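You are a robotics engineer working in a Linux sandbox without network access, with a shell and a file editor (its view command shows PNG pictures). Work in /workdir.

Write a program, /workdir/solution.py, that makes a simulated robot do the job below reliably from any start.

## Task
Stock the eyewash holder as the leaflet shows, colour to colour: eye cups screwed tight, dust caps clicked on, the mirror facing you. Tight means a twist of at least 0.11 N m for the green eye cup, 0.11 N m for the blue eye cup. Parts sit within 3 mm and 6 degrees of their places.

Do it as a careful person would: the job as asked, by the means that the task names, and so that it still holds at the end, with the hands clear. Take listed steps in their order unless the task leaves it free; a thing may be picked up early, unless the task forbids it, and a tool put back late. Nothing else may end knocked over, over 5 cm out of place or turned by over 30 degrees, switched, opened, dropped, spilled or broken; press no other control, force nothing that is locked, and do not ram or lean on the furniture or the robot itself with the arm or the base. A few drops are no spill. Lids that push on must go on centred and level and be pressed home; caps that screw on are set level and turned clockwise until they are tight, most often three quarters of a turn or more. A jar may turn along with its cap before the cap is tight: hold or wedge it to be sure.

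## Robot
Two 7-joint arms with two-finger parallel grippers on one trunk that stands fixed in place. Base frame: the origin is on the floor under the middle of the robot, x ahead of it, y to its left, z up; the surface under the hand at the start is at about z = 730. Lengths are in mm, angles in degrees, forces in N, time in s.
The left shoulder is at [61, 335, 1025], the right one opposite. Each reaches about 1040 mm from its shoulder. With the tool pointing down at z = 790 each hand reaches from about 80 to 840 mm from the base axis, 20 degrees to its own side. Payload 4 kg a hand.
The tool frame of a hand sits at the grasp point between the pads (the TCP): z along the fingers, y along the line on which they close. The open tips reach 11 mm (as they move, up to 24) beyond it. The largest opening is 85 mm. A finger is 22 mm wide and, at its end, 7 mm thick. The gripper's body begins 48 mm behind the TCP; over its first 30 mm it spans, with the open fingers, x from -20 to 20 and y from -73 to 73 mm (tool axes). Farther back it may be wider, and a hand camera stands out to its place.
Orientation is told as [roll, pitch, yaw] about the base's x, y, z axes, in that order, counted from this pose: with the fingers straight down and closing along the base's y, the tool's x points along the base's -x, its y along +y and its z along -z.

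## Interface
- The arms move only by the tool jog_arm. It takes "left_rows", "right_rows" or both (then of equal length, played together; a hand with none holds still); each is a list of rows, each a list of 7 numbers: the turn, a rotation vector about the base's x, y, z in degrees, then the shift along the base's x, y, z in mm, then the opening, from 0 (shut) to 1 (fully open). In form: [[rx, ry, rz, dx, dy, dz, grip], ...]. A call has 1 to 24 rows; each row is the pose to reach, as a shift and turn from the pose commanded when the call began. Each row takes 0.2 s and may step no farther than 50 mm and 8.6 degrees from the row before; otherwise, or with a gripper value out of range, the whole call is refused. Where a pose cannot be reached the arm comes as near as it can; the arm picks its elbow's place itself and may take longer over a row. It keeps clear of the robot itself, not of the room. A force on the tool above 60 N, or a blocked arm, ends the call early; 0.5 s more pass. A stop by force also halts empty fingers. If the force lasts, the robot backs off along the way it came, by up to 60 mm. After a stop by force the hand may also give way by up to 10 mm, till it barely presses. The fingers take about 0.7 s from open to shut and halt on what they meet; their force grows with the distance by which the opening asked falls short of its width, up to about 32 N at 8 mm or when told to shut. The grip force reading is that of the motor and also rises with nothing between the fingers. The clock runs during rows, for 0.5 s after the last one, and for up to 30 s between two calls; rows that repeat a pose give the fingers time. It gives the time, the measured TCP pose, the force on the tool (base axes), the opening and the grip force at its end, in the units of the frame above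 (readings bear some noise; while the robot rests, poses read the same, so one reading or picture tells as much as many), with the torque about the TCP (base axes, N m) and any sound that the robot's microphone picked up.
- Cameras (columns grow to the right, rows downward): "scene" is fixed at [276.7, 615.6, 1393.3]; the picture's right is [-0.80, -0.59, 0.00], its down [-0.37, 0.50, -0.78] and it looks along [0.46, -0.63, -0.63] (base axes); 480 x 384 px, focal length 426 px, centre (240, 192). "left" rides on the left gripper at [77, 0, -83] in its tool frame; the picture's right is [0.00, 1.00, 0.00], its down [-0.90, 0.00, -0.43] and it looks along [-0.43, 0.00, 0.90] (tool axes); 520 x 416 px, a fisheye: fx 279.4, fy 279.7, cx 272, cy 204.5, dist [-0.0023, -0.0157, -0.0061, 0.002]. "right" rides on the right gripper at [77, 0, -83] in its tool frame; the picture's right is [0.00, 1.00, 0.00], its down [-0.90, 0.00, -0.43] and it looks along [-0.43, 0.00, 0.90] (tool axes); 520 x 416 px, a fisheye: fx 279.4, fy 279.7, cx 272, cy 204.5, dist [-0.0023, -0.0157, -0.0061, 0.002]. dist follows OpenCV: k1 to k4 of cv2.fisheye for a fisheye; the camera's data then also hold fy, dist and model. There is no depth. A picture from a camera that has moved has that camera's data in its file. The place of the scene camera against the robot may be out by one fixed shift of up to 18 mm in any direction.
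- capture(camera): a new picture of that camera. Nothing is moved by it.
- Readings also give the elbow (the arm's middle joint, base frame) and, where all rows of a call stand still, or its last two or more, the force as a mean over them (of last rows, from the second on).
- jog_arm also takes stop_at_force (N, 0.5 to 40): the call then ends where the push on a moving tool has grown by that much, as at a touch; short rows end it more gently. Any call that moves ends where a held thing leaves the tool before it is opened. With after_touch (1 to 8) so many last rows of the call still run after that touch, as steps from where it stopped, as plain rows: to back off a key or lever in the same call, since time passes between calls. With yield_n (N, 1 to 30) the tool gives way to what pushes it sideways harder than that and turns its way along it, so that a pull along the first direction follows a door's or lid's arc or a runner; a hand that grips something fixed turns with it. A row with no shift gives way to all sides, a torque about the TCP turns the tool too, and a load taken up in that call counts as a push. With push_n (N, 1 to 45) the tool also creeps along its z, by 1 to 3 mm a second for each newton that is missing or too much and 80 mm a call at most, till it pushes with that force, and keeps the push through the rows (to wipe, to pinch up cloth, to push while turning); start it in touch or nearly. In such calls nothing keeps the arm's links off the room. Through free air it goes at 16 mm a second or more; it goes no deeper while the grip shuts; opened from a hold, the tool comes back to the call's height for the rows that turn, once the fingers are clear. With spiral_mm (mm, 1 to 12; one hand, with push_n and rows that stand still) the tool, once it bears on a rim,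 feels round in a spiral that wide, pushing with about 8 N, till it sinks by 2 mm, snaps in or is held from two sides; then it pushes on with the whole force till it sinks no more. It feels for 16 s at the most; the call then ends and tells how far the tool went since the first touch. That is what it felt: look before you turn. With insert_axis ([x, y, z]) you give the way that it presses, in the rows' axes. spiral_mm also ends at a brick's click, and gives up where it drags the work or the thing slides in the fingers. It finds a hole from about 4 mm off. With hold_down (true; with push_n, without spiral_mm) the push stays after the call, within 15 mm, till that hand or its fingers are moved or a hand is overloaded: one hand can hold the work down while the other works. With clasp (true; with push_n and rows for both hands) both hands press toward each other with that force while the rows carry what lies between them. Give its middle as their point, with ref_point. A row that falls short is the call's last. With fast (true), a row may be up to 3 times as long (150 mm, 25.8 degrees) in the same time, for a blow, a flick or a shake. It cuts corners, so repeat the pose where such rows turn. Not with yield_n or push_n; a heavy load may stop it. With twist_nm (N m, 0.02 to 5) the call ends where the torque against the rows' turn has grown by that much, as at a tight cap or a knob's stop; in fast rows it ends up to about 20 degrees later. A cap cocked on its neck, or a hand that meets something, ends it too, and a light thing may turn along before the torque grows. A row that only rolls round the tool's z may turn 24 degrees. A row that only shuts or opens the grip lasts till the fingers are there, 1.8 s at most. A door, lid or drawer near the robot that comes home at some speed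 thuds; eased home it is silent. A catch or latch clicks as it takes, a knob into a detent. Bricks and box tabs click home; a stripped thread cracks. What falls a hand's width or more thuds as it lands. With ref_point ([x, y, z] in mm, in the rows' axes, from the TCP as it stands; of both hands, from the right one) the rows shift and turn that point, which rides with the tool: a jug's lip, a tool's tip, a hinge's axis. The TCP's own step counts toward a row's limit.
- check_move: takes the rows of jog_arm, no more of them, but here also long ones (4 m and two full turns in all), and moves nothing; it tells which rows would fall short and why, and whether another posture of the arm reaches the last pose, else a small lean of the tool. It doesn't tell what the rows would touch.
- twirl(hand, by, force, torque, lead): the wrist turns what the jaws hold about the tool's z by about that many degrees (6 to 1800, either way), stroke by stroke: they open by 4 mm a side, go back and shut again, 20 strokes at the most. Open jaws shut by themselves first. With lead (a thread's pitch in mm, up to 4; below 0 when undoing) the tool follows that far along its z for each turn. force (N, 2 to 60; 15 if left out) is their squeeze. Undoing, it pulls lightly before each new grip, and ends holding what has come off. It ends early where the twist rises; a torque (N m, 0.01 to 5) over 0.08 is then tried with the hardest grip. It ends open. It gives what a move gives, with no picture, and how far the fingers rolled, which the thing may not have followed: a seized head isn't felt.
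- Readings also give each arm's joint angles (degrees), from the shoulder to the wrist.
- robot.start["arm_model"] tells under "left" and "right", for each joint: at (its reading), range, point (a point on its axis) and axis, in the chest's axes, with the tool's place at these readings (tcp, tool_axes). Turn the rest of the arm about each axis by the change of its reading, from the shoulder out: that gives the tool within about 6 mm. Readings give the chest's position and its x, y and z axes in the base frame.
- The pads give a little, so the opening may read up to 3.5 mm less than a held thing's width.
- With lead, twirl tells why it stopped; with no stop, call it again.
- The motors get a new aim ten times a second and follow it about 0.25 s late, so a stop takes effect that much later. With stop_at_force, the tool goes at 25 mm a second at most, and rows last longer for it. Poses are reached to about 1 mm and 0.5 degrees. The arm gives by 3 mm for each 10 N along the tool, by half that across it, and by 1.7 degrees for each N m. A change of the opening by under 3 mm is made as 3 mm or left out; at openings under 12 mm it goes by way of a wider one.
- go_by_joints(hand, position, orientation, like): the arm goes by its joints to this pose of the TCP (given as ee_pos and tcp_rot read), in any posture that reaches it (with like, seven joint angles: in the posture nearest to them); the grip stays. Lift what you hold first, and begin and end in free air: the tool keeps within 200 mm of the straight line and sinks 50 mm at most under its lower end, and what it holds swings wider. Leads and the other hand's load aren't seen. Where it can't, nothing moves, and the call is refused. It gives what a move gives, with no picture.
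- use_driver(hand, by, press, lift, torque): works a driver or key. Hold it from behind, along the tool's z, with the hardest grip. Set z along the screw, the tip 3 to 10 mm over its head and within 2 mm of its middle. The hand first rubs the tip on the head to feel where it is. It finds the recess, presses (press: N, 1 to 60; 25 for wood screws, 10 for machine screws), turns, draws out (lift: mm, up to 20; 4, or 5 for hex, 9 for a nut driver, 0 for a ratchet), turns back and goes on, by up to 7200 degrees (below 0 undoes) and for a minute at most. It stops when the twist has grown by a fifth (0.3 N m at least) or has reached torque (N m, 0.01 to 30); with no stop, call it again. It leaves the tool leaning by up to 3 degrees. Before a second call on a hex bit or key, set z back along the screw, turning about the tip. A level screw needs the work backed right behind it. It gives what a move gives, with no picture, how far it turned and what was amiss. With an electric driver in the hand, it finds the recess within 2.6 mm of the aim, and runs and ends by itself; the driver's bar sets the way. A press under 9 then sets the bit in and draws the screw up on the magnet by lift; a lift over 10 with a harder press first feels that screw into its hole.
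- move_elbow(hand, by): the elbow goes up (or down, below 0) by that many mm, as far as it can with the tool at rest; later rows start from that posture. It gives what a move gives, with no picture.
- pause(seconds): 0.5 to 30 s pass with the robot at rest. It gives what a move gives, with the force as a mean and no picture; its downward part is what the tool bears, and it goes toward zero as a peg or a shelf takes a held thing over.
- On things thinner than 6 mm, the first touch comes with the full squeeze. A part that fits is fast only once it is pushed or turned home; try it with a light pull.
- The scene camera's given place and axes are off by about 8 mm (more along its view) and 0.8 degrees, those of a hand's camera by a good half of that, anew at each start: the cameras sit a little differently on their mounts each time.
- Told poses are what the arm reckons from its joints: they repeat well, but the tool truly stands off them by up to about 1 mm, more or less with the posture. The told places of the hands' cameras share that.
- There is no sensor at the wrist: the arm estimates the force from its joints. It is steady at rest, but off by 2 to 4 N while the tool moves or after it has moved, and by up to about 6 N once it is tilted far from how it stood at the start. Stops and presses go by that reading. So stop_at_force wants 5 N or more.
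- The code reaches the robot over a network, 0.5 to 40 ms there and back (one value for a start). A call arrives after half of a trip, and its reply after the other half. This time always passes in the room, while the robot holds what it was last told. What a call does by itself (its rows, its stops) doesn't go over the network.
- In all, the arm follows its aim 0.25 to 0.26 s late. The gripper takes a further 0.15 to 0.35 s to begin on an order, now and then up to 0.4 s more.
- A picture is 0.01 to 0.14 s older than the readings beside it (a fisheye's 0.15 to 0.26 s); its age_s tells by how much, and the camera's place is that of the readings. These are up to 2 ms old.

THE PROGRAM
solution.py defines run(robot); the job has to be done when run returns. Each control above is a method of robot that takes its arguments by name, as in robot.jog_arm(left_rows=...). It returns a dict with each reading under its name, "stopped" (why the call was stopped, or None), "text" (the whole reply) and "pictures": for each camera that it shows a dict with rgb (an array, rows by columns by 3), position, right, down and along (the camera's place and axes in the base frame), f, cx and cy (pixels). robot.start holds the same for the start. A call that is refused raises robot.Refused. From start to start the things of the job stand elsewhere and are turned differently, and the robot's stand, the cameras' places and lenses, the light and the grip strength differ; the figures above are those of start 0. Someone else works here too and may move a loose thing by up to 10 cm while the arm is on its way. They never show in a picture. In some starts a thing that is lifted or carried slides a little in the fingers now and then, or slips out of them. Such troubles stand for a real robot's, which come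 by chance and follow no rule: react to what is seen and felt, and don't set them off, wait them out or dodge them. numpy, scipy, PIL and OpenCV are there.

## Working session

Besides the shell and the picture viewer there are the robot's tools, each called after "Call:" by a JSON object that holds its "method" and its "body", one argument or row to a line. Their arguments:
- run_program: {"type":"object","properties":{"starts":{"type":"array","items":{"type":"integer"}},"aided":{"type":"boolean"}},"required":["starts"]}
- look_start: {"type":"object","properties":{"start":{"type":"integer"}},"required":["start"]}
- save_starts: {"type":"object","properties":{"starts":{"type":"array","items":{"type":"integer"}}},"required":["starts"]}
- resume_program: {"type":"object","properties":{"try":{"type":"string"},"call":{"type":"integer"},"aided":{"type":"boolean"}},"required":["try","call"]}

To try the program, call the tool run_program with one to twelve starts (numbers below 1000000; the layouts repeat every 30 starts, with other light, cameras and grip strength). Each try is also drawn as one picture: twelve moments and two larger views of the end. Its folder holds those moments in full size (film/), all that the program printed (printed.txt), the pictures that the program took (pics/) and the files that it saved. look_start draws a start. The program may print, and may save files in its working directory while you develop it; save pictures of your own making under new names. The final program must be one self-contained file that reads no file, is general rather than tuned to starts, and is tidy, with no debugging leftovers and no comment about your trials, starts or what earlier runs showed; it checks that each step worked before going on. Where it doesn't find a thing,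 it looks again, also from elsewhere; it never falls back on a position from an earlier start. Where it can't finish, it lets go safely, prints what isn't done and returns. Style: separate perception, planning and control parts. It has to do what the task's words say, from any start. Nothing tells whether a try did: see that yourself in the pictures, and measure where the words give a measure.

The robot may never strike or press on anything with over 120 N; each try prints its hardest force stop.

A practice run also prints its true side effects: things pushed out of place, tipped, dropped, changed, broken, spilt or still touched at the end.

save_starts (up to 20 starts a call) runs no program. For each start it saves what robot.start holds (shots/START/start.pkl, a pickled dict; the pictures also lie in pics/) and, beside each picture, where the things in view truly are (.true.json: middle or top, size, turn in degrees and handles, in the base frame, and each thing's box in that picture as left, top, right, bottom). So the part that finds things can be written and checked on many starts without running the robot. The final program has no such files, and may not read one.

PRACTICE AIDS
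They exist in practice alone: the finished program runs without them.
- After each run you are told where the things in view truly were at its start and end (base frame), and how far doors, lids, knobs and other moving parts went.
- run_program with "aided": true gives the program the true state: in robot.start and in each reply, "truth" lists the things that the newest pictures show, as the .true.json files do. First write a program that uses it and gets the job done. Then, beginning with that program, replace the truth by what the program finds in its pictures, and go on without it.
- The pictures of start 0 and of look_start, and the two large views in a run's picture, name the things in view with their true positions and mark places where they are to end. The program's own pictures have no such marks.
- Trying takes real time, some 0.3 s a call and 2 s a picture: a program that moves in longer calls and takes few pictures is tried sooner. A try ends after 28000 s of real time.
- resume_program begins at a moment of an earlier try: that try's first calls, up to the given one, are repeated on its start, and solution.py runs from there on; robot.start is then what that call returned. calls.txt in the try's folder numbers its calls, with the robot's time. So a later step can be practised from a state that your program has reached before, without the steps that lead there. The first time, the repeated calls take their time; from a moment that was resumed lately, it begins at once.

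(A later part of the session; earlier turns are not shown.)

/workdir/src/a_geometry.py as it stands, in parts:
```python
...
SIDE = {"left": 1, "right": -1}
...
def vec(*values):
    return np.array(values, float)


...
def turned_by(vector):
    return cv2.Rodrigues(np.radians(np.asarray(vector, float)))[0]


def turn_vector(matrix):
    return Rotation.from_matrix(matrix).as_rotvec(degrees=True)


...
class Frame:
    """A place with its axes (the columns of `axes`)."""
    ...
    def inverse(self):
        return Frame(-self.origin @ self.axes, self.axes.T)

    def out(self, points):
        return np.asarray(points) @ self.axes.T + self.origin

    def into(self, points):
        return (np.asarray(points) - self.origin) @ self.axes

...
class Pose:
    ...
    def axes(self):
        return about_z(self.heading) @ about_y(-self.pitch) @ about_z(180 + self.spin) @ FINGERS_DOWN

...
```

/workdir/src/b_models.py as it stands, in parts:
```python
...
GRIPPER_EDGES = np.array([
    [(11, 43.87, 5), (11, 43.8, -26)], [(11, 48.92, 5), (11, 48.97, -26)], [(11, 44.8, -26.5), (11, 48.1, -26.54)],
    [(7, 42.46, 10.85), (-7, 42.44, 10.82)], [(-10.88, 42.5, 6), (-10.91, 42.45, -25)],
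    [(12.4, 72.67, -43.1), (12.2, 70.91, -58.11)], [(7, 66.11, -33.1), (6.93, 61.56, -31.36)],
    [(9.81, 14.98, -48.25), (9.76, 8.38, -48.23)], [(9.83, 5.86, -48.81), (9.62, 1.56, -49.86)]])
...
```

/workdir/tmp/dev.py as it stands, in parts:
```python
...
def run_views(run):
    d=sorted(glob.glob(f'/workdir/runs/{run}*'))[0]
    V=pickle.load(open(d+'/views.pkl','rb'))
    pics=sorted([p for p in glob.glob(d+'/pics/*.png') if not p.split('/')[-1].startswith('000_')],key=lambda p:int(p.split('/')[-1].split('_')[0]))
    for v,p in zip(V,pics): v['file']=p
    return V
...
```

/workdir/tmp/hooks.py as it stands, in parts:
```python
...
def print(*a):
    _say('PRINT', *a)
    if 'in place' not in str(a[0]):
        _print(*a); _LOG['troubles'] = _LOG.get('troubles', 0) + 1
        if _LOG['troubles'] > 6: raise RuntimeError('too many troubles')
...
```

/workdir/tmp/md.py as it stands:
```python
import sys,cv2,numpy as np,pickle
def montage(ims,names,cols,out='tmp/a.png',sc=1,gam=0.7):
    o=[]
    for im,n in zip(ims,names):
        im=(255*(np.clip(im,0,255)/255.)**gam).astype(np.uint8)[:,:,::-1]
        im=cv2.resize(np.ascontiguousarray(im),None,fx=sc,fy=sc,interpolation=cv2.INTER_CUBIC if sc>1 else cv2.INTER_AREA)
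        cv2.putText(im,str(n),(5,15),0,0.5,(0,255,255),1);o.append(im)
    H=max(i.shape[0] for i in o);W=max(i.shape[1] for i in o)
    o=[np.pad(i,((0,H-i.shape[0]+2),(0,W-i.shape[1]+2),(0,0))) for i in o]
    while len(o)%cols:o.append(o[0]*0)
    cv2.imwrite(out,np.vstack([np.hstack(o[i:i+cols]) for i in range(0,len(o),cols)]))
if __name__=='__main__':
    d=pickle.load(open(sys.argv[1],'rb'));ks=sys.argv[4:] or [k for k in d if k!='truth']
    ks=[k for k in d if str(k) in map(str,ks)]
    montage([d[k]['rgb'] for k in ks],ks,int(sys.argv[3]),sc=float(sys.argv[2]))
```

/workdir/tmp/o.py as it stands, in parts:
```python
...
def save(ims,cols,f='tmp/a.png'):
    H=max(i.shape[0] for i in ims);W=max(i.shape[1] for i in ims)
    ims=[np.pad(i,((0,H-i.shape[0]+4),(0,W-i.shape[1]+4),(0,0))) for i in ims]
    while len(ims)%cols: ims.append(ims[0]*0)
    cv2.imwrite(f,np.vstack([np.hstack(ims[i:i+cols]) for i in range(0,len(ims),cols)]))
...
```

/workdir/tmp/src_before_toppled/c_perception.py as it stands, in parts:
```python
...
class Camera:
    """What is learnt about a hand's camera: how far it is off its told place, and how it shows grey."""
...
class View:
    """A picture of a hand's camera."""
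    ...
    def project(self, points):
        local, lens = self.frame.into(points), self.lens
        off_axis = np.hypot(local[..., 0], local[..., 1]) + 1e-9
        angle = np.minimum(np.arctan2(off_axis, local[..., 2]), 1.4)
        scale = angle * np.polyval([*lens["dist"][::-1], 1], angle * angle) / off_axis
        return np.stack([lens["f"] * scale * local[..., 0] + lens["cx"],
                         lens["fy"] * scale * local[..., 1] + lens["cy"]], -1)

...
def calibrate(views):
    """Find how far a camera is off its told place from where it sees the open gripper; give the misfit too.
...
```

Call:
{"method": "run_program", "body": {
  "starts": [600,602,605,608,609,611,612,614,615],
  "aided": false
}}

```text
start 600: the program ran to its end; ended at 941 s after 615 calls; force stops 0; side effects: none; picture: runs/032_start600/film.png
truly, at the start (base frame, mm): eyewash holder middle [633.0, -18.0, 786.0], turned 106.0 degrees; green eyewash bottle middle [834.0, 162.0, 795.0], turned 68.0 degrees; pink pod middle [569.0, 313.0, 775.0], turned -89.0 degrees; pink pod middle [568.0, 363.0, 775.0], turned -89.0 degrees; pink pod middle [619.0, 314.0, 775.0], turned -89.0 degrees; pink pod middle [618.0, 364.0, 775.0], turned -89.0 degrees; eye pad pack middle [676.0, 343.0, 765.0], turned -89.0 degrees; blue eyewash bottle middle [838.0, -145.0, 795.0], turned -111.0 degrees; yellow pod middle [582.0, -332.0, 775.0], turned -102.0 degrees; yellow pod middle [571.0, -381.0, 775.0], turned -102.0 degrees; yellow pod middle [630.0, -343.0, 775.0], turned -102.0 degrees; yellow pod middle [620.0, -392.0, 775.0], turned -102.0 degrees; eye pad pack middle [681.0, -383.0, 765.0], turned -102.0 degrees; mirror middle [732.0, 350.0, 793.0],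 turned -89.0 degrees; green eye cup middle [652.0, 245.0, 755.0], turned -89.0 degrees; green dust cap middle [578.0, 247.0, 743.0], turned -89.0 degrees
truly, at the end (base frame, mm): eyewash holder middle [582.0, -9.0, 786.0], turned -90.0 degrees; green eyewash bottle middle [598.0, 102.0, 803.0], turned 82.0 degrees; pink pod middle [536.0, 45.0, 779.0], turned -88.0 degrees; pink pod middle [535.0, -27.0, 779.0], turned -90.0 degrees; pink pod middle [535.0, -63.0, 779.0], turned -89.0 degrees; pink pod middle [535.0, 9.0, 779.0], turned -87.0 degrees; eye pad pack middle [536.0, 103.0, 769.0], turned -89.0 degrees; blue eyewash bottle middle [598.0, -121.0, 803.0], turned -126.0 degrees; yellow pod middle [575.0, -63.0, 779.0], turned -89.0 degrees; yellow pod middle [575.0, 44.0, 779.0], turned -90.0 degrees; yellow pod middle [575.0, 9.0, 779.0], turned -90.0 degrees; yellow pod middle [575.0, -27.0, 779.0], turned -90.0 degrees; eye pad pack middle [536.0, -121.0, 769.0], turned -90.0 degrees; mirror middle [625.0, -9.0, 797.0], turned -90.0 degrees; green eye cup middle [598.0, 102.0, 875.0], turned -90.0 degrees; green dust cap middle [598.0, 102.0, 896.0], turned -52.0 degrees
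The green bottle is in place.
The blue bottle is in place.
The green eye cup is in place.
The blue eye cup is in place.
The green dust cap is in place.
The blue dust cap is in place.
The mirror is in place.
The yellow pod 1 is in place.
The yellow pod 2 is in place.
The yellow pod 3 is in place.
The yellow pod 4 is in place.
The pink pod 1 is in place.
The pink pod 2 is in place.
The pink pod 3 is in place.
The pink pod 4 is in place.
The eye pad pack 1 is in place.
The eye pad pack 2 is in place.
The holder is stocked.

start 602: the program ran to its end; ended at 887 s after 594 calls; force stops 0; side effects: none; picture: runs/032_start602/film.png
truly, at the start (base frame, mm): eyewash holder middle [716.0, 44.0, 786.0], turned 19.0 degrees; green eyewash bottle middle [852.0, 371.0, 795.0], turned -26.0 degrees; pink pod middle [547.0, 308.0, 775.0], turned -92.0 degrees; pink pod middle [549.0, 358.0, 775.0], turned -92.0 degrees; pink pod middle [597.0, 306.0, 775.0], turned -92.0 degrees; pink pod middle [599.0, 356.0, 775.0], turned -92.0 degrees; eye pad pack middle [656.0, 332.0, 765.0], turned -92.0 degrees; blue eyewash bottle middle [806.0, -139.0, 795.0], turned -15.0 degrees; yellow pod middle [529.0, -254.0, 775.0], turned -95.0 degrees; yellow pod middle [525.0, -304.0, 775.0], turned -95.0 degrees; yellow pod middle [579.0, -258.0, 775.0], turned -95.0 degrees; yellow pod middle [575.0, -308.0, 775.0], turned -95.0 degrees; eye pad pack middle [634.0, -291.0, 765.0], turned -95.0 degrees; mirror middle [713.0, 335.0, 793.0], turned -92.0 degrees; green eye cup middle [627.0, 235.0, 755.0], turned -92.0 degrees; green dust cap middle [553.0, 242.0, 743.0], turned -92.0 degrees
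truly, at the end (base frame, mm): eyewash holder middle [602.0, 21.0, 786.0], turned -90.0 degrees; green eyewash bottle middle [618.0, 133.0, 803.0], turned -10.0 degrees; pink pod middle [556.0, 74.0, 779.0], turned -89.0 degrees; pink pod middle [556.0, 3.0, 779.0], turned -90.0 degrees; pink pod middle [556.0, -33.0, 779.0], turned -90.0 degrees; pink pod middle [556.0, 38.0, 779.0], turned -90.0 degrees; eye pad pack middle [556.0, 132.0, 769.0], turned -90.0 degrees; blue eyewash bottle middle [618.0, -92.0, 803.0], turned -31.0 degrees; yellow pod middle [596.0, 74.0, 779.0], turned -89.0 degrees; yellow pod middle [596.0, 2.0, 779.0], turned -90.0 degrees; yellow pod middle [596.0, -33.0, 779.0], turned -90.0 degrees; yellow pod middle [596.0, 39.0, 779.0], turned -90.0 degrees; eye pad pack middle [556.0, -91.0, 769.0], turned -90.0 degrees; mirror middle [646.0, 21.0, 797.0], turned -90.0 degrees; green eye cup middle [618.0, 133.0, 875.0], turned -73.0 degrees; green dust cap middle [618.0, 133.0, 896.0], turned -150.0 degrees
The green bottle is in place.
The blue bottle is in place.
The green eye cup is in place.
The blue eye cup is in place.
The green dust cap is in place.
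The blue dust cap is in place.
The mirror is in place.
The yellow pod 1 is in place.
The yellow pod 2 is in place.
The yellow pod 3 is in place.
The yellow pod 4 is in place.
The pink pod 1 is in place.
The pink pod 2 is in place.
The pink pod 3 is in place.
The pink pod 4 is in place.
The eye pad pack 1 is in place.
The eye pad pack 2 is in place.
The holder is stocked.

start 605: the program ran to its end; ended at 40 s after 24 calls; force stops 0; side effects: none; picture: runs/032_start605/film.png
truly, at the start (base frame, mm): eyewash holder middle [606.0, -18.0, 786.0], turned 161.0 degrees; green eyewash bottle middle [724.0, 146.0, 795.0], turned -9.0 degrees; pink pod middle [518.0, 322.0, 775.0], turned -90.0 degrees; pink pod middle [518.0, 372.0, 775.0], turned -90.0 degrees; pink pod middle [568.0, 322.0, 775.0], turned -90.0 degrees; pink pod middle [568.0, 372.0, 775.0], turned -90.0 degrees; eye pad pack middle [626.0, 351.0, 765.0], turned -90.0 degrees; blue eyewash bottle middle [747.0, -219.0, 795.0], turned 77.0 degrees; yellow pod middle [464.0, -306.0, 775.0], turned -90.0 degrees; yellow pod middle [464.0, -356.0, 775.0], turned -90.0 degrees; yellow pod middle [514.0, -306.0, 775.0], turned -90.0 degrees; yellow pod middle [514.0, -356.0, 775.0], turned -90.0 degrees; eye pad pack middle [572.0, -334.0, 765.0], turned -90.0 degrees; mirror middle [682.0, 356.0, 793.0], turned -90.0 degrees; green eye cup middle [600.0, 253.0, 755.0], turned -90.0 degrees; green dust cap middle [526.0, 256.0, 743.0], turned -90.0 degrees
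truly, at the end (base frame, mm): eyewash holder middle [606.0, -18.0, 786.0], turned 161.0 degrees; green eyewash bottle middle [724.0, 146.0, 795.0], turned -9.0 degrees; pink pod middle [518.0, 322.0, 775.0], turned -90.0 degrees; pink pod middle [518.0, 372.0, 775.0], turned -90.0 degrees; pink pod middle [568.0, 322.0, 775.0], turned -90.0 degrees; pink pod middle [568.0, 372.0, 775.0], turned -90.0 degrees; eye pad pack middle [626.0, 351.0, 765.0], turned -90.0 degrees; blue eyewash bottle middle [747.0, -219.0, 795.0], turned 77.0 degrees; yellow pod middle [464.0, -306.0, 775.0], turned -90.0 degrees; yellow pod middle [464.0, -356.0, 775.0], turned -90.0 degrees; yellow pod middle [514.0, -306.0, 775.0], turned -90.0 degrees; yellow pod middle [514.0, -356.0, 775.0], turned -90.0 degrees; eye pad pack middle [572.0, -334.0, 765.0], turned -90.0 degrees; mirror middle [682.0, 356.0, 793.0], turned -90.0 degrees; green eye cup middle [600.0, 253.0, 755.0], turned -90.0 degrees; green dust cap middle [526.0, 256.0, 743.0], turned -90.0 degrees
Cannot go on: the left camera could not be calibrated.
Not done: green bottle, blue bottle, green eye cup, blue eye cup, green dust cap, blue dust cap, mirror, yellow pod 1, yellow pod 2, yellow pod 3, yellow pod 4, pink pod 1, pink pod 2, pink pod 3, pink pod 4, eye pad pack 1, eye pad pack 2

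start 608: the program ran to its end; ended at 55 s after 35 calls; force stops 0; side effects: none; picture: runs/032_start608/film.png
truly, at the start (base frame, mm): eyewash holder middle [633.0, -36.0, 786.0], turned -2.0 degrees; green eyewash bottle middle [762.0, 321.0, 795.0], turned -50.0 degrees; pink pod middle [445.0, 299.0, 775.0], turned -91.0 degrees; pink pod middle [447.0, 349.0, 775.0], turned -91.0 degrees; pink pod middle [495.0, 298.0, 775.0], turned -91.0 degrees; pink pod middle [497.0, 348.0, 775.0], turned -91.0 degrees; eye pad pack middle [554.0, 324.0, 765.0], turned -91.0 degrees; blue eyewash bottle middle [695.0, -260.0, 795.0], turned -114.0 degrees; yellow pod middle [468.0, -297.0, 775.0], turned -81.0 degrees; yellow pod middle [476.0, -347.0, 775.0], turned -81.0 degrees; yellow pod middle [517.0, -289.0, 775.0], turned -81.0 degrees; yellow pod middle [525.0, -338.0, 775.0], turned -81.0 degrees; eye pad pack middle [579.0, -307.0, 765.0], turned -81.0 degrees; mirror middle [611.0, 328.0, 793.0], turned -91.0 degrees; green eye cup middle [526.0, 227.0, 755.0], turned -91.0 degrees; green dust cap middle [452.0, 233.0, 743.0], turned -91.0 degrees
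truly, at the end (base frame, mm): eyewash holder middle [633.0, -36.0, 786.0], turned -2.0 degrees; green eyewash bottle middle [762.0, 321.0, 795.0], turned -50.0 degrees; pink pod middle [445.0, 299.0, 775.0], turned -91.0 degrees; pink pod middle [447.0, 349.0, 775.0], turned -91.0 degrees; pink pod middle [495.0, 298.0, 775.0], turned -91.0 degrees; pink pod middle [497.0, 348.0, 775.0], turned -91.0 degrees; eye pad pack middle [554.0, 324.0, 765.0], turned -91.0 degrees; blue eyewash bottle middle [695.0, -260.0, 795.0], turned -114.0 degrees; yellow pod middle [468.0, -297.0, 775.0], turned -81.0 degrees; yellow pod middle [476.0, -347.0, 775.0], turned -81.0 degrees; yellow pod middle [517.0, -289.0, 775.0], turned -81.0 degrees; yellow pod middle [525.0, -338.0, 775.0], turned -81.0 degrees; eye pad pack middle [579.0, -307.0, 765.0], turned -81.0 degrees; mirror middle [611.0, 328.0, 793.0], turned -91.0 degrees; green eye cup middle [526.0, 227.0, 755.0], turned -91.0 degrees; green dust cap middle [452.0, 233.0, 743.0], turned -91.0 degrees
Cannot go on: the right camera could not be calibrated.
Not done: green bottle, blue bottle, green eye cup, blue eye cup, green dust cap, blue dust cap, mirror, yellow pod 1, yellow pod 2, yellow pod 3, yellow pod 4, pink pod 1, pink pod 2, pink pod 3, pink pod 4, eye pad pack 1, eye pad pack 2

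start 609: the program ran to its end; ended at 889 s after 586 calls; force stops 0; side effects: none; picture: runs/032_start609/film.png
truly, at the start (base frame, mm): eyewash holder middle [633.0, -23.0, 786.0], turned -4.0 degrees; green eyewash bottle middle [764.0, 239.0, 795.0], turned -59.0 degrees; pink pod middle [508.0, 283.0, 775.0], turned -96.0 degrees; pink pod middle [513.0, 333.0, 775.0], turned -96.0 degrees; pink pod middle [558.0, 278.0, 775.0], turned -96.0 degrees; pink pod middle [562.0, 328.0, 775.0], turned -96.0 degrees; eye pad pack middle [618.0, 300.0, 765.0], turned -96.0 degrees; blue eyewash bottle middle [762.0, -261.0, 795.0], turned -129.0 degrees; yellow pod middle [481.0, -399.0, 775.0], turned -89.0 degrees; yellow pod middle [482.0, -449.0, 775.0], turned -89.0 degrees; yellow pod middle [531.0, -398.0, 775.0], turned -89.0 degrees; yellow pod middle [532.0, -448.0, 775.0], turned -89.0 degrees; eye pad pack middle [589.0, -425.0, 765.0], turned -89.0 degrees; mirror middle [675.0, 300.0, 793.0], turned -96.0 degrees; green eye cup middle [583.0, 205.0, 755.0], turned -96.0 degrees; green dust cap middle [509.0, 216.0, 743.0], turned -96.0 degrees
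truly, at the end (base frame, mm): eyewash holder middle [581.0, -30.0, 786.0], turned -90.0 degrees; green eyewash bottle middle [597.0, 82.0, 803.0], turned -15.0 degrees; pink pod middle [535.0, 24.0, 779.0], turned -89.0 degrees; pink pod middle [535.0, -48.0, 779.0], turned -90.0 degrees; pink pod middle [535.0, -84.0, 779.0], turned -90.0 degrees; pink pod middle [535.0, -11.0, 779.0], turned -90.0 degrees; eye pad pack middle [535.0, 82.0, 769.0], turned -90.0 degrees; blue eyewash bottle middle [597.0, -142.0, 803.0], turned -172.0 degrees; yellow pod middle [575.0, -84.0, 779.0], turned -90.0 degrees; yellow pod middle [575.0, 24.0, 779.0], turned -90.0 degrees; yellow pod middle [575.0, -12.0, 779.0], turned -90.0 degrees; yellow pod middle [575.0, -48.0, 779.0], turned -90.0 degrees; eye pad pack middle [535.0, -141.0, 769.0], turned -89.0 degrees; mirror middle [625.0, -30.0, 797.0], turned -90.0 degrees; green eye cup middle [597.0, 82.0, 875.0], turned -90.0 degrees; green dust cap middle [597.0, 82.0, 896.0], turned -45.0 degrees
The green bottle is in place.
The blue bottle is in place.
The green eye cup is in place.
The blue eye cup is in place.
The green dust cap is in place.
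The blue dust cap is in place.
The mirror is in place.
The yellow pod 1 is in place.
The yellow pod 2 is in place.
The yellow pod 3 is in place.
The yellow pod 4 is in place.
The pink pod 1 is in place.
The pink pod 2 is in place.
The pink pod 3 is in place.
The pink pod 4 is in place.
The eye pad pack 1 is in place.
The eye pad pack 2 is in place.
The holder is stocked.

start 611: the program ran to its end; ended at 868 s after 589 calls; force stops 0; side effects: none; picture: runs/032_start611/film.png
truly, at the start (base frame, mm): eyewash holder middle [552.0, 27.0, 786.0], turned -42.0 degrees; green eyewash bottle middle [648.0, 288.0, 799.0], turned -97.0 degrees; pink pod middle [467.0, 323.0, 775.0], turned -82.0 degrees; pink pod middle [460.0, 372.0, 775.0], turned -82.0 degrees; pink pod middle [517.0, 330.0, 775.0], turned -82.0 degrees; pink pod middle [509.0, 379.0, 775.0], turned -82.0 degrees; eye pad pack middle [570.0, 366.0, 765.0], turned -82.0 degrees; blue eyewash bottle middle [637.0, -234.0, 799.0], turned 66.0 degrees; yellow pod middle [458.0, -300.0, 775.0], turned -95.0 degrees; yellow pod middle [453.0, -350.0, 775.0], turned -95.0 degrees; yellow pod middle [508.0, -304.0, 775.0], turned -95.0 degrees; yellow pod middle [503.0, -354.0, 775.0], turned -95.0 degrees; eye pad pack middle [563.0, -337.0, 765.0], turned -95.0 degrees; mirror middle [629.0, 380.0, 793.0], turned -82.0 degrees; green eye cup middle [559.0, 265.0, 755.0], turned -82.0 degrees; green dust cap middle [485.0, 259.0, 743.0], turned -82.0 degrees
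truly, at the end (base frame, mm): eyewash holder middle [583.0, 6.0, 786.0], turned -89.0 degrees; green eyewash bottle middle [598.0, 118.0, 803.0], turned -135.0 degrees; pink pod middle [536.0, 59.0, 779.0], turned -89.0 degrees; pink pod middle [537.0, -12.0, 779.0], turned -90.0 degrees; pink pod middle [537.0, -48.0, 779.0], turned -88.0 degrees; pink pod middle [537.0, 24.0, 779.0], turned -89.0 degrees; eye pad pack middle [536.0, 118.0, 769.0], turned -90.0 degrees; blue eyewash bottle middle [601.0, -105.0, 803.0], turned 74.0 degrees; yellow pod middle [577.0, -48.0, 779.0], turned -90.0 degrees; yellow pod middle [577.0, 60.0, 779.0], turned -90.0 degrees; yellow pod middle [577.0, 24.0, 779.0], turned -89.0 degrees; yellow pod middle [577.0, -12.0, 779.0], turned -89.0 degrees; eye pad pack middle [537.0, -106.0, 769.0], turned -89.0 degrees; mirror middle [627.0, 6.0, 797.0], turned -89.0 degrees; green eye cup middle [598.0, 118.0, 875.0], turned -74.0 degrees; green dust cap middle [598.0, 118.0, 896.0], turned -44.0 degrees
The green bottle is in place.
The blue bottle is in place.
The green eye cup is in place.
The blue eye cup is in place.
The green dust cap is in place.
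The blue dust cap is in place.
The mirror is in place.
The yellow pod 1 is in place.
The yellow pod 2 is in place.
The yellow pod 3 is in place.
The yellow pod 4 is in place.
The pink pod 1 is in place.
The pink pod 2 is in place.
The pink pod 3 is in place.
The pink pod 4 is in place.
The eye pad pack 1 is in place.
The eye pad pack 2 is in place.
The holder is stocked.

start 612: the program ran to its end; ended at 871 s after 595 calls; force stops 0; side effects: none; picture: runs/032_start612/film.png
truly, at the start (base frame, mm): eyewash holder middle [578.0, -113.0, 786.0], turned 19.0 degrees; green eyewash bottle middle [808.0, 209.0, 795.0], turned 15.0 degrees; pink pod middle [449.0, 241.0, 775.0], turned -99.0 degrees; pink pod middle [457.0, 291.0, 775.0], turned -99.0 degrees; pink pod middle [498.0, 233.0, 775.0], turned -99.0 degrees; pink pod middle [506.0, 283.0, 775.0], turned -99.0 degrees; eye pad pack middle [560.0, 252.0, 765.0], turned -99.0 degrees; blue eyewash bottle middle [695.0, -425.0, 795.0], turned 127.0 degrees; yellow pod middle [467.0, -388.0, 775.0], turned -97.0 degrees; yellow pod middle [461.0, -438.0, 775.0], turned -97.0 degrees; yellow pod middle [517.0, -394.0, 775.0], turned -97.0 degrees; yellow pod middle [511.0, -444.0, 775.0], turned -97.0 degrees; eye pad pack middle [571.0, -429.0, 765.0], turned -97.0 degrees; mirror middle [616.0, 248.0, 793.0], turned -99.0 degrees; green eye cup middle [519.0, 159.0, 755.0], turned -99.0 degrees; green dust cap middle [446.0, 175.0, 743.0], turned -99.0 degrees
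truly, at the end (base frame, mm): eyewash holder middle [581.0, -82.0, 786.0], turned -90.0 degrees; green eyewash bottle middle [598.0, 29.0, 803.0], turned 14.0 degrees; pink pod middle [535.0, -137.0, 779.0], turned -90.0 degrees; pink pod middle [535.0, -100.0, 779.0], turned -90.0 degrees; pink pod middle [535.0, -28.0, 779.0], turned -90.0 degrees; pink pod middle [535.0, -64.0, 779.0], turned -90.0 degrees; eye pad pack middle [534.0, 30.0, 769.0], turned -90.0 degrees; blue eyewash bottle middle [597.0, -195.0, 803.0], turned 80.0 degrees; yellow pod middle [575.0, -136.0, 779.0], turned -90.0 degrees; yellow pod middle [575.0, -29.0, 779.0], turned -90.0 degrees; yellow pod middle [575.0, -65.0, 779.0], turned -91.0 degrees; yellow pod middle [575.0, -100.0, 779.0], turned -91.0 degrees; eye pad pack middle [535.0, -194.0, 769.0], turned -90.0 degrees; mirror middle [625.0, -82.0, 797.0], turned -90.0 degrees; green eye cup middle [598.0, 29.0, 875.0], turned -91.0 degrees; green dust cap middle [598.0, 29.0, 896.0], turned -45.0 degrees
The green bottle is in place.
The blue bottle is in place.
The green eye cup is in place.
The blue eye cup is in place.
The green dust cap is in place.
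The blue dust cap is in place.
The mirror is in place.
The yellow pod 1 is in place.
The yellow pod 2 is in place.
The yellow pod 3 is in place.
The yellow pod 4 is in place.
The pink pod 1 is in place.
The pink pod 2 is in place.
The pink pod 3 is in place.
The pink pod 4 is in place.
The eye pad pack 1 is in place.
The eye pad pack 2 is in place.
The holder is stocked.

start 614: the program ran to its end; ended at 901 s after 596 calls; force stops 0; side effects: none; picture: runs/032_start614/film.png
truly, at the start (base frame, mm): eyewash holder middle [683.0, -50.0, 786.0], turned 159.0 degrees; green eyewash bottle middle [822.0, 252.0, 795.0], turned 92.0 degrees; pink pod middle [547.0, 269.0, 775.0], turned -94.0 degrees; pink pod middle [550.0, 319.0, 775.0], turned -94.0 degrees; pink pod middle [597.0, 266.0, 775.0], turned -94.0 degrees; pink pod middle [600.0, 316.0, 775.0], turned -94.0 degrees; eye pad pack middle [656.0, 290.0, 765.0], turned -94.0 degrees; blue eyewash bottle middle [733.0, -354.0, 799.0], turned -175.0 degrees; yellow pod middle [564.0, -351.0, 775.0], turned -81.0 degrees; yellow pod middle [572.0, -400.0, 775.0], turned -81.0 degrees; yellow pod middle [614.0, -343.0, 775.0], turned -81.0 degrees; yellow pod middle [621.0, -393.0, 775.0], turned -81.0 degrees; eye pad pack middle [675.0, -362.0, 765.0], turned -81.0 degrees; mirror middle [713.0, 291.0, 793.0], turned -94.0 degrees; green eye cup middle [624.0, 194.0, 755.0], turned -94.0 degrees; green dust cap middle [550.0, 203.0, 743.0], turned -94.0 degrees
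truly, at the end (base frame, mm): eyewash holder middle [582.0, -29.0, 786.0], turned -90.0 degrees; green eyewash bottle middle [597.0, 83.0, 803.0], turned 105.0 degrees; pink pod middle [536.0, 24.0, 779.0], turned -88.0 degrees; pink pod middle [536.0, -48.0, 779.0], turned -90.0 degrees; pink pod middle [537.0, -84.0, 779.0], turned -89.0 degrees; pink pod middle [536.0, -12.0, 779.0], turned -90.0 degrees; eye pad pack middle [535.0, 82.0, 769.0], turned -89.0 degrees; blue eyewash bottle middle [600.0, -141.0, 803.0], turned 145.0 degrees; yellow pod middle [577.0, -83.0, 779.0], turned -90.0 degrees; yellow pod middle [576.0, 24.0, 779.0], turned -90.0 degrees; yellow pod middle [576.0, -11.0, 779.0], turned -90.0 degrees; yellow pod middle [576.0, -48.0, 779.0], turned -90.0 degrees; eye pad pack middle [537.0, -141.0, 769.0], turned -90.0 degrees; mirror middle [626.0, -28.0, 797.0], turned -90.0 degrees; green eye cup middle [597.0, 83.0, 875.0], turned -91.0 degrees; green dust cap middle [597.0, 83.0, 896.0], turned -150.0 degrees
The green bottle is in place.
The blue bottle is in place.
The green eye cup is in place.
The blue eye cup is in place.
The green dust cap is in place.
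The blue dust cap is in place.
The mirror is in place.
The yellow pod 1 is in place.
The yellow pod 2 is in place.
The yellow pod 3 is in place.
The yellow pod 4 is in place.
The pink pod 1 is in place.
The pink pod 2 is in place.
The pink pod 3 is in place.
The pink pod 4 is in place.
The eye pad pack 1 is in place.
The eye pad pack 2 is in place.
The holder is stocked.

start 615: the program ran to its end; ended at 914 s after 606 calls; force stops 0; side effects: none; picture: runs/032_start615/film.png
truly, at the start (base frame, mm): eyewash holder middle [574.0, -11.0, 786.0], turned 160.0 degrees; green eyewash bottle middle [724.0, 267.0, 795.0], turned 74.0 degrees; pink pod middle [457.0, 374.0, 775.0], turned -95.0 degrees; pink pod middle [461.0, 424.0, 775.0], turned -95.0 degrees; pink pod middle [507.0, 370.0, 775.0], turned -95.0 degrees; pink pod middle [511.0, 420.0, 775.0], turned -95.0 degrees; eye pad pack middle [567.0, 394.0, 765.0], turned -95.0 degrees; blue eyewash bottle middle [780.0, -209.0, 795.0], turned -90.0 degrees; yellow pod middle [449.0, -264.0, 775.0], turned -92.0 degrees; yellow pod middle [448.0, -314.0, 775.0], turned -92.0 degrees; yellow pod middle [499.0, -266.0, 775.0], turned -92.0 degrees; yellow pod middle [498.0, -316.0, 775.0], turned -92.0 degrees; eye pad pack middle [556.0, -296.0, 765.0], turned -92.0 degrees; mirror middle [624.0, 394.0, 793.0], turned -95.0 degrees; green eye cup middle [534.0, 298.0, 755.0], turned -95.0 degrees; green dust cap middle [460.0, 308.0, 743.0], turned -95.0 degrees
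truly, at the end (base frame, mm): eyewash holder middle [582.0, 25.0, 786.0], turned -90.0 degrees; green eyewash bottle middle [599.0, 137.0, 803.0], turned 121.0 degrees; pink pod middle [536.0, -29.0, 779.0], turned -90.0 degrees; pink pod middle [536.0, 7.0, 779.0], turned -90.0 degrees; pink pod middle [536.0, 79.0, 779.0], turned -88.0 degrees; pink pod middle [536.0, 43.0, 779.0], turned -92.0 degrees; eye pad pack middle [536.0, 137.0, 769.0], turned -90.0 degrees; blue eyewash bottle middle [598.0, -87.0, 803.0], turned -90.0 degrees; yellow pod middle [576.0, -29.0, 779.0], turned -91.0 degrees; yellow pod middle [576.0, 79.0, 779.0], turned -90.0 degrees; yellow pod middle [576.0, 43.0, 779.0], turned -89.0 degrees; yellow pod middle [576.0, 7.0, 779.0], turned -90.0 degrees; eye pad pack middle [535.0, -87.0, 769.0], turned -90.0 degrees; mirror middle [626.0, 25.0, 797.0], turned -90.0 degrees; green eye cup middle [599.0, 137.0, 875.0], turned -88.0 degrees; green dust cap middle [599.0, 137.0, 896.0], turned -54.0 degrees
The green bottle is in place.
The blue bottle is in place.
The green eye cup is in place.
The blue eye cup is in place.
The green dust cap is in place.
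The blue dust cap is in place.
The mirror is in place.
The yellow pod 1 is in place.
The yellow pod 2 is in place.
The yellow pod 3 is in place.
The yellow pod 4 is in place.
The pink pod 1 is in place.
The pink pod 2 is in place.
The pink pod 3 is in place.
The pink pod 4 is in place.
The eye pad pack 1 is in place.
The eye pad pack 2 is in place.
The holder is stocked.
```

```bash
cd /workdir && ls runs/032_start605/pics runs/032_start608/pics | tr '\n' ' '; cat > tmp/t_cal.py <<'E'
from dev import *
import json
def raw_view(p,cam):
    j=json.load(open(p[:-4]+'.json'));j['rgb']=np.array(Image.open(p).convert('RGB'))
    u,_,v=np.linalg.svd(np.column_stack([j['right'],j['down'],j['along']]));told=Frame(vec(*j['position']),u@v)
    return View(j,told@CAM_IN_TOOL.inverse(),85,cam)
_v=run_views('029_start120')[0];u,_,v=np.linalg.svd(np.column_stack([_v['right'],_v['down'],_v['along']]))
CAM_IN_TOOL=Frame(*_v['tool']).inverse()@Frame(vec(*_v['position']),u@v)
def first_views(d,hand,n):
    P=sorted([p for p in glob.glob(d+f'/pics/*_{hand}.png') if not p.split('/')[-1].startswith('000_')],key=lambda p:int(p.split('/')[-1].split('_')[0]))
    cam=Camera();return [raw_view(p,cam) for p in P[:n]]
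def overlay(views,mount,sc=3):
    pic=dict(views[0].lens,rgb=np.mean([v.lens['rgb'] for v in views],0));view=View(pic,views[0].tool,85,Camera(mount))
    ends=np.vstack([GRIPPER_EDGES,GRIPPER_EDGES*[1,-1,1]]);P=view.project(view.tool.out(np.linspace(ends[:,0],ends[:,1],10).reshape(-1,3)))
    im=cv2.warpAffine(pic['rgb'].astype('float32'),np.array([[sc,0,-10*sc],[0,sc,-226*sc]],float),(510*sc,190*sc),flags=cv2.INTER_CUBIC)
    im=255*(np.clip(im,0,255)/255)**0.5
    for a,b in (P-[10,226])*sc: cv2.circle(im,(int(round(a)),int(round(b))),1,(255,0,0),-1)
    return im
if __name__=='__main__':
    print(CAM_IN_TOOL);ims=[]
    for d,h in (('032_start605','left'),('032_start608','right')):
        for n in (3,7):
            vs=first_views('/workdir/runs/'+d,h,n);m,f=calibrate(vs);print(d,h,n,m,f)
        ims.append(overlay(vs,m))
    Image.fromarray(np.vstack(ims).astype('uint8')).save('/workdir/tmp/a.png')
E
cd tmp && OMP_NUM_THREADS=1 python t_cal.py
```

```text
runs/032_start605/pics: 000_left.json 000_left.png 000_right.json 000_right.png 000_scene.json 000_scene.png 007_left.json 007_left.png 011_left.json 011_left.png 014_left.json 014_left.png 018_left.json 018_left.png 021_left.json 021_left.png 025_left.json 025_left.png 028_left.json 028_left.png  runs/032_start608/pics: 000_left.json 000_left.png 000_right.json 000_right.png 000_scene.json 000_scene.png 007_left.json 007_left.png 011_left.json 011_left.png 014_left.json 014_left.png 018_right.json 018_right.png 021_right.json 021_right.png 025_right.json 025_right.png 028_right.json 028_right.png 033_right.json 033_right.png 037_right.json 037_right.png 041_right.json 041_right.png Frame(origin=array([ 76.27,   0.76, -82.76]), axes=array([[ 0.  , -0.9 , -0.43],
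       [ 1.  ,  0.  ,  0.  ],
       [ 0.  , -0.43,  0.9 ]]))
032_start605 left 3 [-5.68 -3.76  2.74  0.2  -0.14 -0.11] 0.36498545419925377
032_start605 left 7 [-5.69 -3.7   2.7   0.13 -0.17 -0.1 ] 0.5353175863239121
032_start608 right 3 [ -1.54   4.32 -11.22   0.02   0.21   0.39] 0.12379773134579405
032_start608 right 7 [ -1.48   4.18 -11.31  -0.12   0.21   0.44] 0.16554846556971065
```

View /workdir/tmp/a.png

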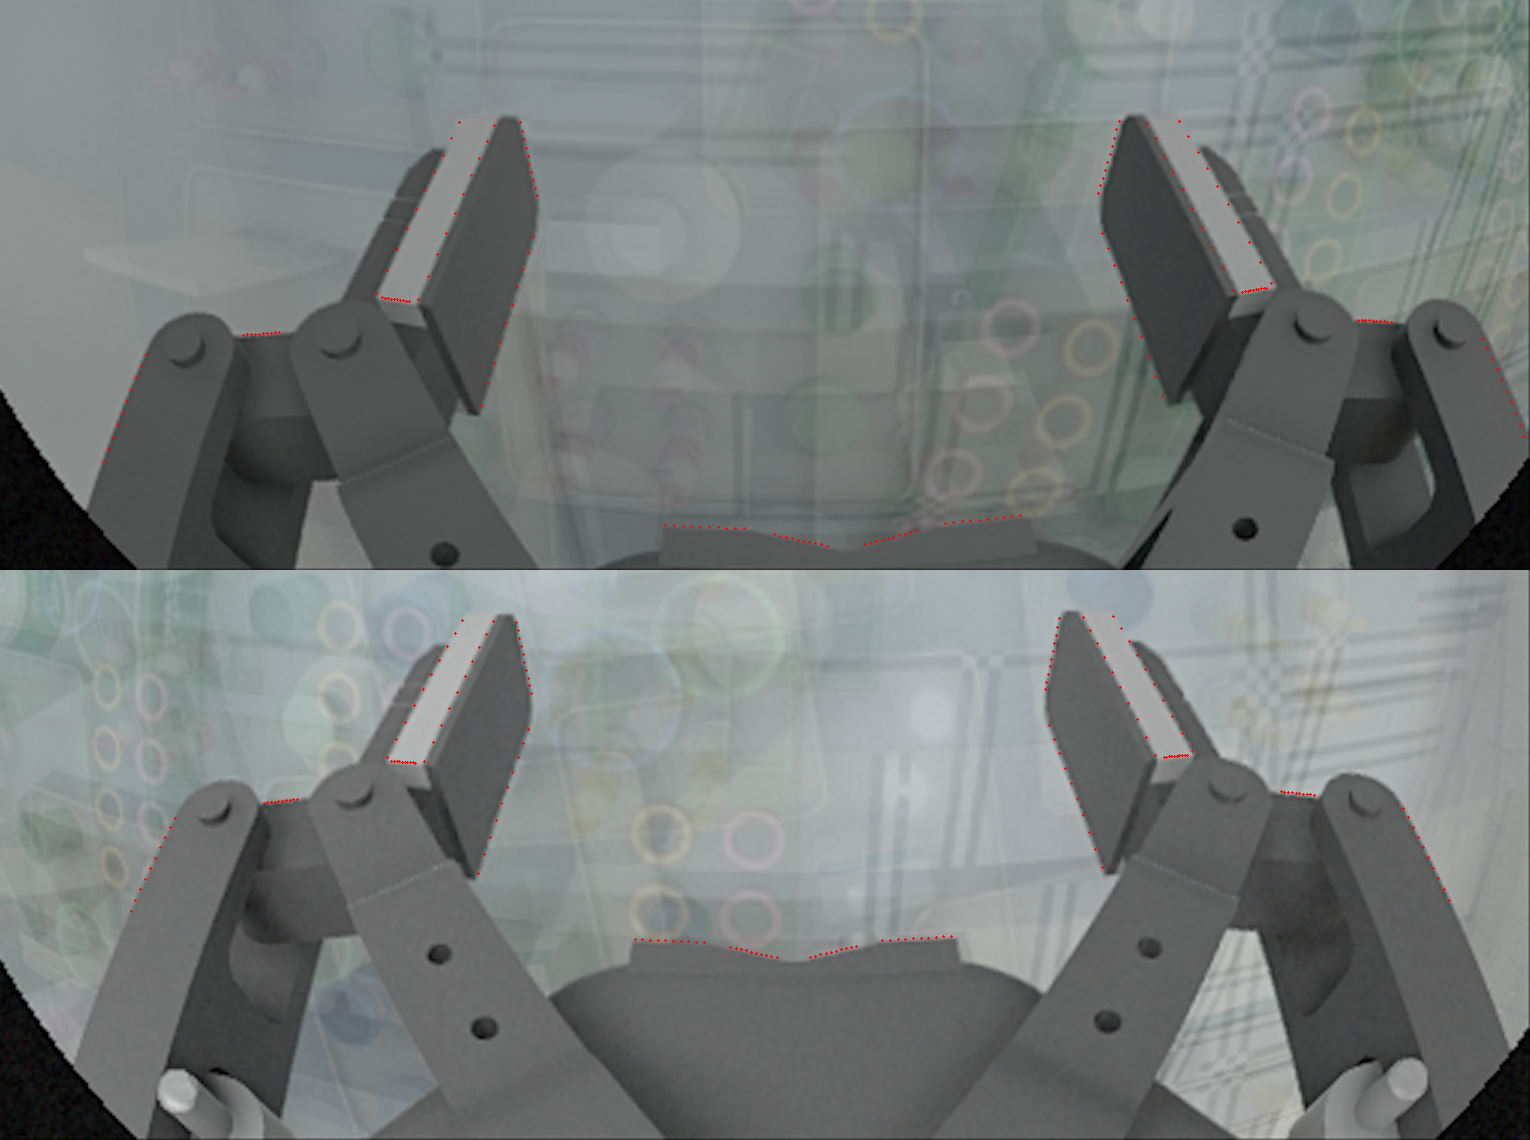

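```bash
cd /workdir/tmp && cat > t_cal2.py <<'E'
from dev import *
for d in sorted(glob.glob('/workdir/runs/02[89]*'))+glob.glob('/workdir/runs/031*'):
    V=pickle.load(open(d+'/views.pkl','rb'));s=d.split('/')[-1]
    for h in SIDE:
        X=[]
        for v in V:
            if v['hand']!=h: continue
            u,_,w=np.linalg.svd(np.column_stack([v['right'],v['down'],v['along']]));c=Frame(*v['tool']).inverse()@Frame(vec(*v['position']),u@w)
            X.append(np.r_[c.origin,turn_vector(c.axes)]);m=v['mount'];f=(v['f'],v['cx'],v['cy'])
        X=np.array(X);s+=f'\n   {h[0]} {np.median(X,0)} first {(X[0]-np.median(X,0))[:3]} sd {X.std(0)[:3].max():.2f} mount {m}'
    if d[-1] in '0123': print(s,f)
E
OMP_NUM_THREADS=1 python t_cal2.py; cat ../runs/032_start608/pics/018_right.json; cat ../runs/032_start605/pics/007_left.json; grep -h calibrate ../runs/02[6-9]*/log.txt ../runs/031*/log.txt | awk '{print $NF}' | sort -n | tr '\n' ' '
```

```text
028_start13
   l [ 76.2    0.75 -82.63 -20.05 -20.05  88.39] first [ 0.11 -0.22 -0.02] sd 0.16 mount [-2.8  -1.54  1.    0.1   0.3  -0.05]
   r [ 76.77  -0.28 -83.28 -20.03 -20.06  88.38] first [-0.1  -0.29 -0.08] sd 0.18 mount [-0.12 -0.49 -7.54  0.86  0.38 -0.3 ] (279.4, 272.0, 204.5)
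028_start22
   l [ 76.25   0.75 -82.63 -19.91 -19.92  88.45] first [-0.05 -0.08 -0.07] sd 0.17 mount [-0.91  0.16 -2.32 -0.43 -0.16  0.08]
   r [ 76.73  -0.22 -83.32 -19.92 -19.9   88.47] first [ 0.   -0.01 -0.15] sd 0.17 mount [-1.54 -3.24 -0.09 -0.12  0.07  0.12] (279.4, 272.0, 204.5)
028_start23
   l [ 76.25   0.71 -82.68 -19.99 -20.07  88.29] first [ 0.07 -0.3  -0.25] sd 0.16 mount [ 0.13  1.07  6.01  0.29  0.16 -0.19]
   r [ 76.75  -0.22 -83.27 -19.97 -20.08  88.3 ] first [-0.02  0.16 -0.31] sd 0.17 mount [-4.09 -0.96  4.14  0.23  0.63  0.41] (279.4, 272.0, 204.5)
029_start120
   l [ 76.24   0.7  -82.68 -19.9  -19.94  88.3 ] first [ 0.03  0.05 -0.07] sd 0.15 mount [ 3.19 -4.65  5.98  0.11  0.21  0.44]
   r [ 76.73  -0.24 -83.3  -19.88 -19.96  88.31] first [ 0.16  0.01 -0.08] sd 0.16 mount [ 1.63  2.12 -5.28 -0.56  0.27 -0.  ] (279.4, 272.0, 204.5)
029_start121
   l [ 76.27   0.72 -82.67 -20.   -19.95  88.34] first [ 0.21  0.14 -0.12] sd 0.17 mount [ 0.04 -2.67 -6.98  0.06 -0.    0.04]
   r [ 76.67  -0.22 -83.31 -19.99 -19.93  88.32] first [-0.01  0.2   0.03] sd 0.15 mount [ 6.31  4.35  4.48 -0.01  0.18  0.27] (279.4, 272.0, 204.5)
029_start122
   l [ 76.21   0.74 -82.62 -20.05 -20.06  88.31] first [-0.11  0.03  0.02] sd 0.17 mount [ 4.8  -1.19 -8.36  0.44  0.32 -0.07]
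   r [ 76.67  -0.17 -83.36 -20.03 -20.06  88.3 ] first [-0.03  0.21 -0.12] sd 0.15 mount [-1.12  0.61 -6.4   0.29  0.3  -0.29] (279.4, 272.0, 204.5)
029_start123
   l [ 76.24   0.75 -82.67 -19.87 -19.94  88.41] first [0.09 0.04 0.04] sd 0.16 mount [ 3.27  0.58  8.42 -0.01  0.31  0.12]
   r [ 76.61  -0.22 -83.32 -19.87 -19.92  88.4 ] first [ 0.17 -0.17  0.18] sd 0.18 mount [ 6.36  0.76  5.83 -0.46  0.21 -0.18] (279.4, 272.0, 204.5)
029_start130
   l [ 76.25   0.8  -82.64 -20.05 -20.05  88.28] first [ 0.15 -0.1  -0.31] sd 0.16 mount [-3.92 -2.42 -7.15 -0.31  0.08 -0.08]
   r [ 76.69  -0.19 -83.38 -20.06 -20.05  88.29] first [-0.07  0.24  0.06] sd 0.18 mount [-1.87  3.27  2.24  0.01 -0.07  0.06] (279.4, 272.0, 204.5)
029_start131
   l [ 76.24   0.74 -82.71 -20.01 -19.99  88.45] first [-0.    0.07 -0.05] sd 0.16 mount [-5.32 -1.45  0.62  0.27 -0.14  0.03]
   r [ 76.41  -0.19 -82.81 -20.   -20.    88.45] first [ 0.04  0.1  -0.04] sd 0.17 mount [ -0.33   1.35 -10.93  -0.18   0.25   0.22] (279.4, 272.0, 204.5)
029_start132
   l [ 76.24   0.7  -82.67 -19.96 -19.99  88.39] first [-0.02  0.17  0.37] sd 0.18 mount [-5.98  1.83  3.76 -0.21 -0.1   0.21]
   r [ 76.69  -0.17 -83.37 -19.95 -19.98  88.4 ] first [ 0.02 -0.09  0.08] sd 0.18 mount [ 1.17  4.28  6.59 -0.05 -0.15  0.01] (279.4, 272.0, 204.5)
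{"position": [624.2, -51.0, 1142.7], "right": [-0.0057, -1.0, -0.0031], "down": [-0.9952, 0.0053, 0.0981], "along": [-0.0981, 0.0037, -0.9952], "f": 279.4, "cx": 272.0, "cy": 204.5, "fy": 279.7, "dist": [-0.0023, -0.0157, -0.0061, 0.002], "model": "fisheye", "age_s": 0.165}{"position": [622.6, 49.8, 1144.5], "right": [0.0078, -1.0, 0.0017], "down": [-0.9955, -0.0077, 0.0944], "along": [-0.0944, -0.0024, -0.9955], "f": 279.4, "cx": 272.0, "cy": 204.5, "fy": 279.7, "dist": [-0.0023, -0.0157, -0.0061, 0.002], "model": "fisheye", "age_s": 0.21}0.05 0.06 0.07 0.07 0.07 0.07 0.07 0.07 0.08 0.08 0.08 0.08 0.08 0.08 0.08 0.08 0.08 0.08 0.08 0.08 0.08 0.08 0.08 0.08 0.08 0.08 0.09 0.09 0.09 0.09 0.09 0.09 0.09 0.09 0.09 0.09 0.09 0.09 0.09 0.09 0.09 0.10 0.10 0.10 0.10 0.10 0.11 0.11 0.11 0.11 0.11 0.11 0.11 0.12 0.12 0.12 0.12 0.12 0.13 0.13 0.13 0.14 0.15 0.16 0.18 0.20 0.20 0.26 
```

```bash
cd /workdir/tmp && cat > t_cal3.py <<'E'
from t_cal import *
import dev
CT={'left':vec(76.24,.73,-82.66),'right':vec(76.7,-.21,-83.32)}
def case(d,h,n=3):
    vs=first_views(d,h,n)
    for v in vs: v.tool=Frame(v.told.origin-v.tool.axes@CT[h],v.tool.axes)
    return vs
def cases():
    for d in sorted(glob.glob('/workdir/runs/02[6-9]*')+glob.glob('/workdir/runs/03*')):
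        for h in SIDE:
            if glob.glob(d+f'/pics/0[0-3][1-9]_{h}.png'): yield d,h
def jitter(vs,rng,s):
    J=Frame(rng.normal(0,1,3)*[s,s,1.5*s],turned_by(rng.normal(0,.06*s,3)));out=[]
    for v in vs:
        t=v.told@J;p=dict(v.lens,position=t.origin,right=t.axes[:,0],down=t.axes[:,1],along=t.axes[:,2]);out.append(View(p,v.tool,85,Camera()))
    return out
def cam(vs,m): return vs[0].tool.inverse()@vs[0].told@Frame(m[:3],turned_by(m[3:]))
if __name__=='__main__':
    C=list(cases());rng=np.random.default_rng(0);t0=time.time();F=[]
    for d,h in C[int(sys.argv[1])::2]:
        vs=case(d,h);R=[]
        for k in range(4):
            w=jitter(vs,rng,[0,.5,1.5,1.5][k]);m,f=calibrate(w);R.append((f,cam(w,m),m))
        best=min(R,key=lambda r:r[0]);pt=vec(0,0,60)
        dev_=[np.linalg.norm((r[1].into(pt)-best[1].into(pt))) for r in R];F+=[(r[0],e) for r,e in zip(R,dev_)]
        if max(r[0] for r in R)>.2 or max(dev_)>.5: print(d[14:],h,best[2],[round(r[0],2) for r in R],np.round(dev_,1),flush=True)
    F=np.array(F);print(len(F),'misfit pct',np.percentile(F[:,0],[50,90,99,100]),'dev',np.percentile(F[:,1],[50,90,99,100]),'%.2fs each'%((time.time()-t0)/len(F)))
E
export OMP_NUM_THREADS=1; (python t_cal3.py 0 > c0.txt 2>&1 & python t_cal3.py 1 > c1.txt 2>&1; wait); cat c0.txt c1.txt
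```

```text
026_start18 left [-7.53  4.85 -6.56  0.23  0.05 -0.41] [0.24, 0.26, 0.07, 0.07] [0.4 0.4 0.1 0. ]
028_start13 left [-5.24 -1.5   1.78 -0.09  0.24 -0.05] [0.11, 0.11, 0.24, 0.11] [0.  0.  0.3 0. ]
029_start128 left [ 4.83 -4.85  2.4  -0.34 -0.1  -0.04] [0.11, 0.1, 0.3, 0.11] [0.  0.  0.4 0. ]
029_start131 left [-5.51 -1.68 -0.51  0.23 -0.22  0.11] [0.08, 0.08, 0.41, 0.09] [0.  0.  0.4 0.1]
030_start304 left [-3.57 -1.39 -5.24  0.67 -0.07  0.63] [0.11, 0.18, 0.24, 0.07] [0.1 0.3 0.5 0. ]
032_start605 left [-7.24 -2.32  1.37  0.21 -0.25 -0.21] [0.36, 0.22, 0.15, 0.18] [0.5 0.2 0.  0.3]
032_start608 right [ -2.96   5.16 -14.21   0.12   0.32   0.52] [0.14, 0.12, 0.11, 0.26] [0.1 0.  0.  0.4]
032_start614 right [ 0.19 -3.15 11.43  0.01 -0.09 -0.06] [0.06, 0.18, 0.09, 0.17] [0.  1.1 0.2 0.7]
032_start615 right [-1.68 -5.95  5.17 -0.46  0.16 -0.04] [0.12, 0.31, 0.16, 0.16] [0.  0.8 0.4 0.3]
220 misfit pct [0.1  0.15 0.31 0.41] dev [0.02 0.26 0.65 1.1 ] 0.09s each
026_start15 right [-0.12  5.12  2.54  0.33  0.15  0.22] [0.07, 0.08, 0.08, 0.11] [0.  0.1 0.1 0.5]
027_start13 right [-0.27 -0.75 -7.07  0.75  0.39 -0.2 ] [0.08, 0.08, 0.26, 0.09] [0.  0.  0.8 0.2]
028_start23 right [-1.34 -3.82  6.94  0.14  0.44  0.42] [0.08, 0.21, 0.08, 0.07] [0.1 0.4 0.1 0. ]
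029_start131 right [ -0.48   2.04 -15.16  -0.22   0.2    0.37] [0.1, 0.1, 0.27, 0.09] [0.  0.1 0.5 0. ]
029_start132 right [ 1.15  4.94  8.03 -0.13 -0.27  0.06] [0.2, 0.15, 0.1, 0.1] [0.5 0.4 0.  0. ]
030_start301 right [ 0.97 -2.93  6.09  0.51  0.02  0.26] [0.32, 0.08, 0.19, 0.07] [1.  0.1 0.4 0. ]
030_start316 right [-3.35  6.89 -7.24 -0.35 -0.17  0.37] [0.07, 0.32, 0.07, 0.07] [0.  0.4 0.  0. ]
032_start602 right [ 3.24 -1.94  9.21  0.1   0.12  0.18] [0.16, 0.12, 0.11, 0.07] [0.4 0.2 0.6 0. ]
216 misfit pct [0.09 0.15 0.27 0.32] dev [0.02 0.26 0.59 0.97] 0.09s each
```

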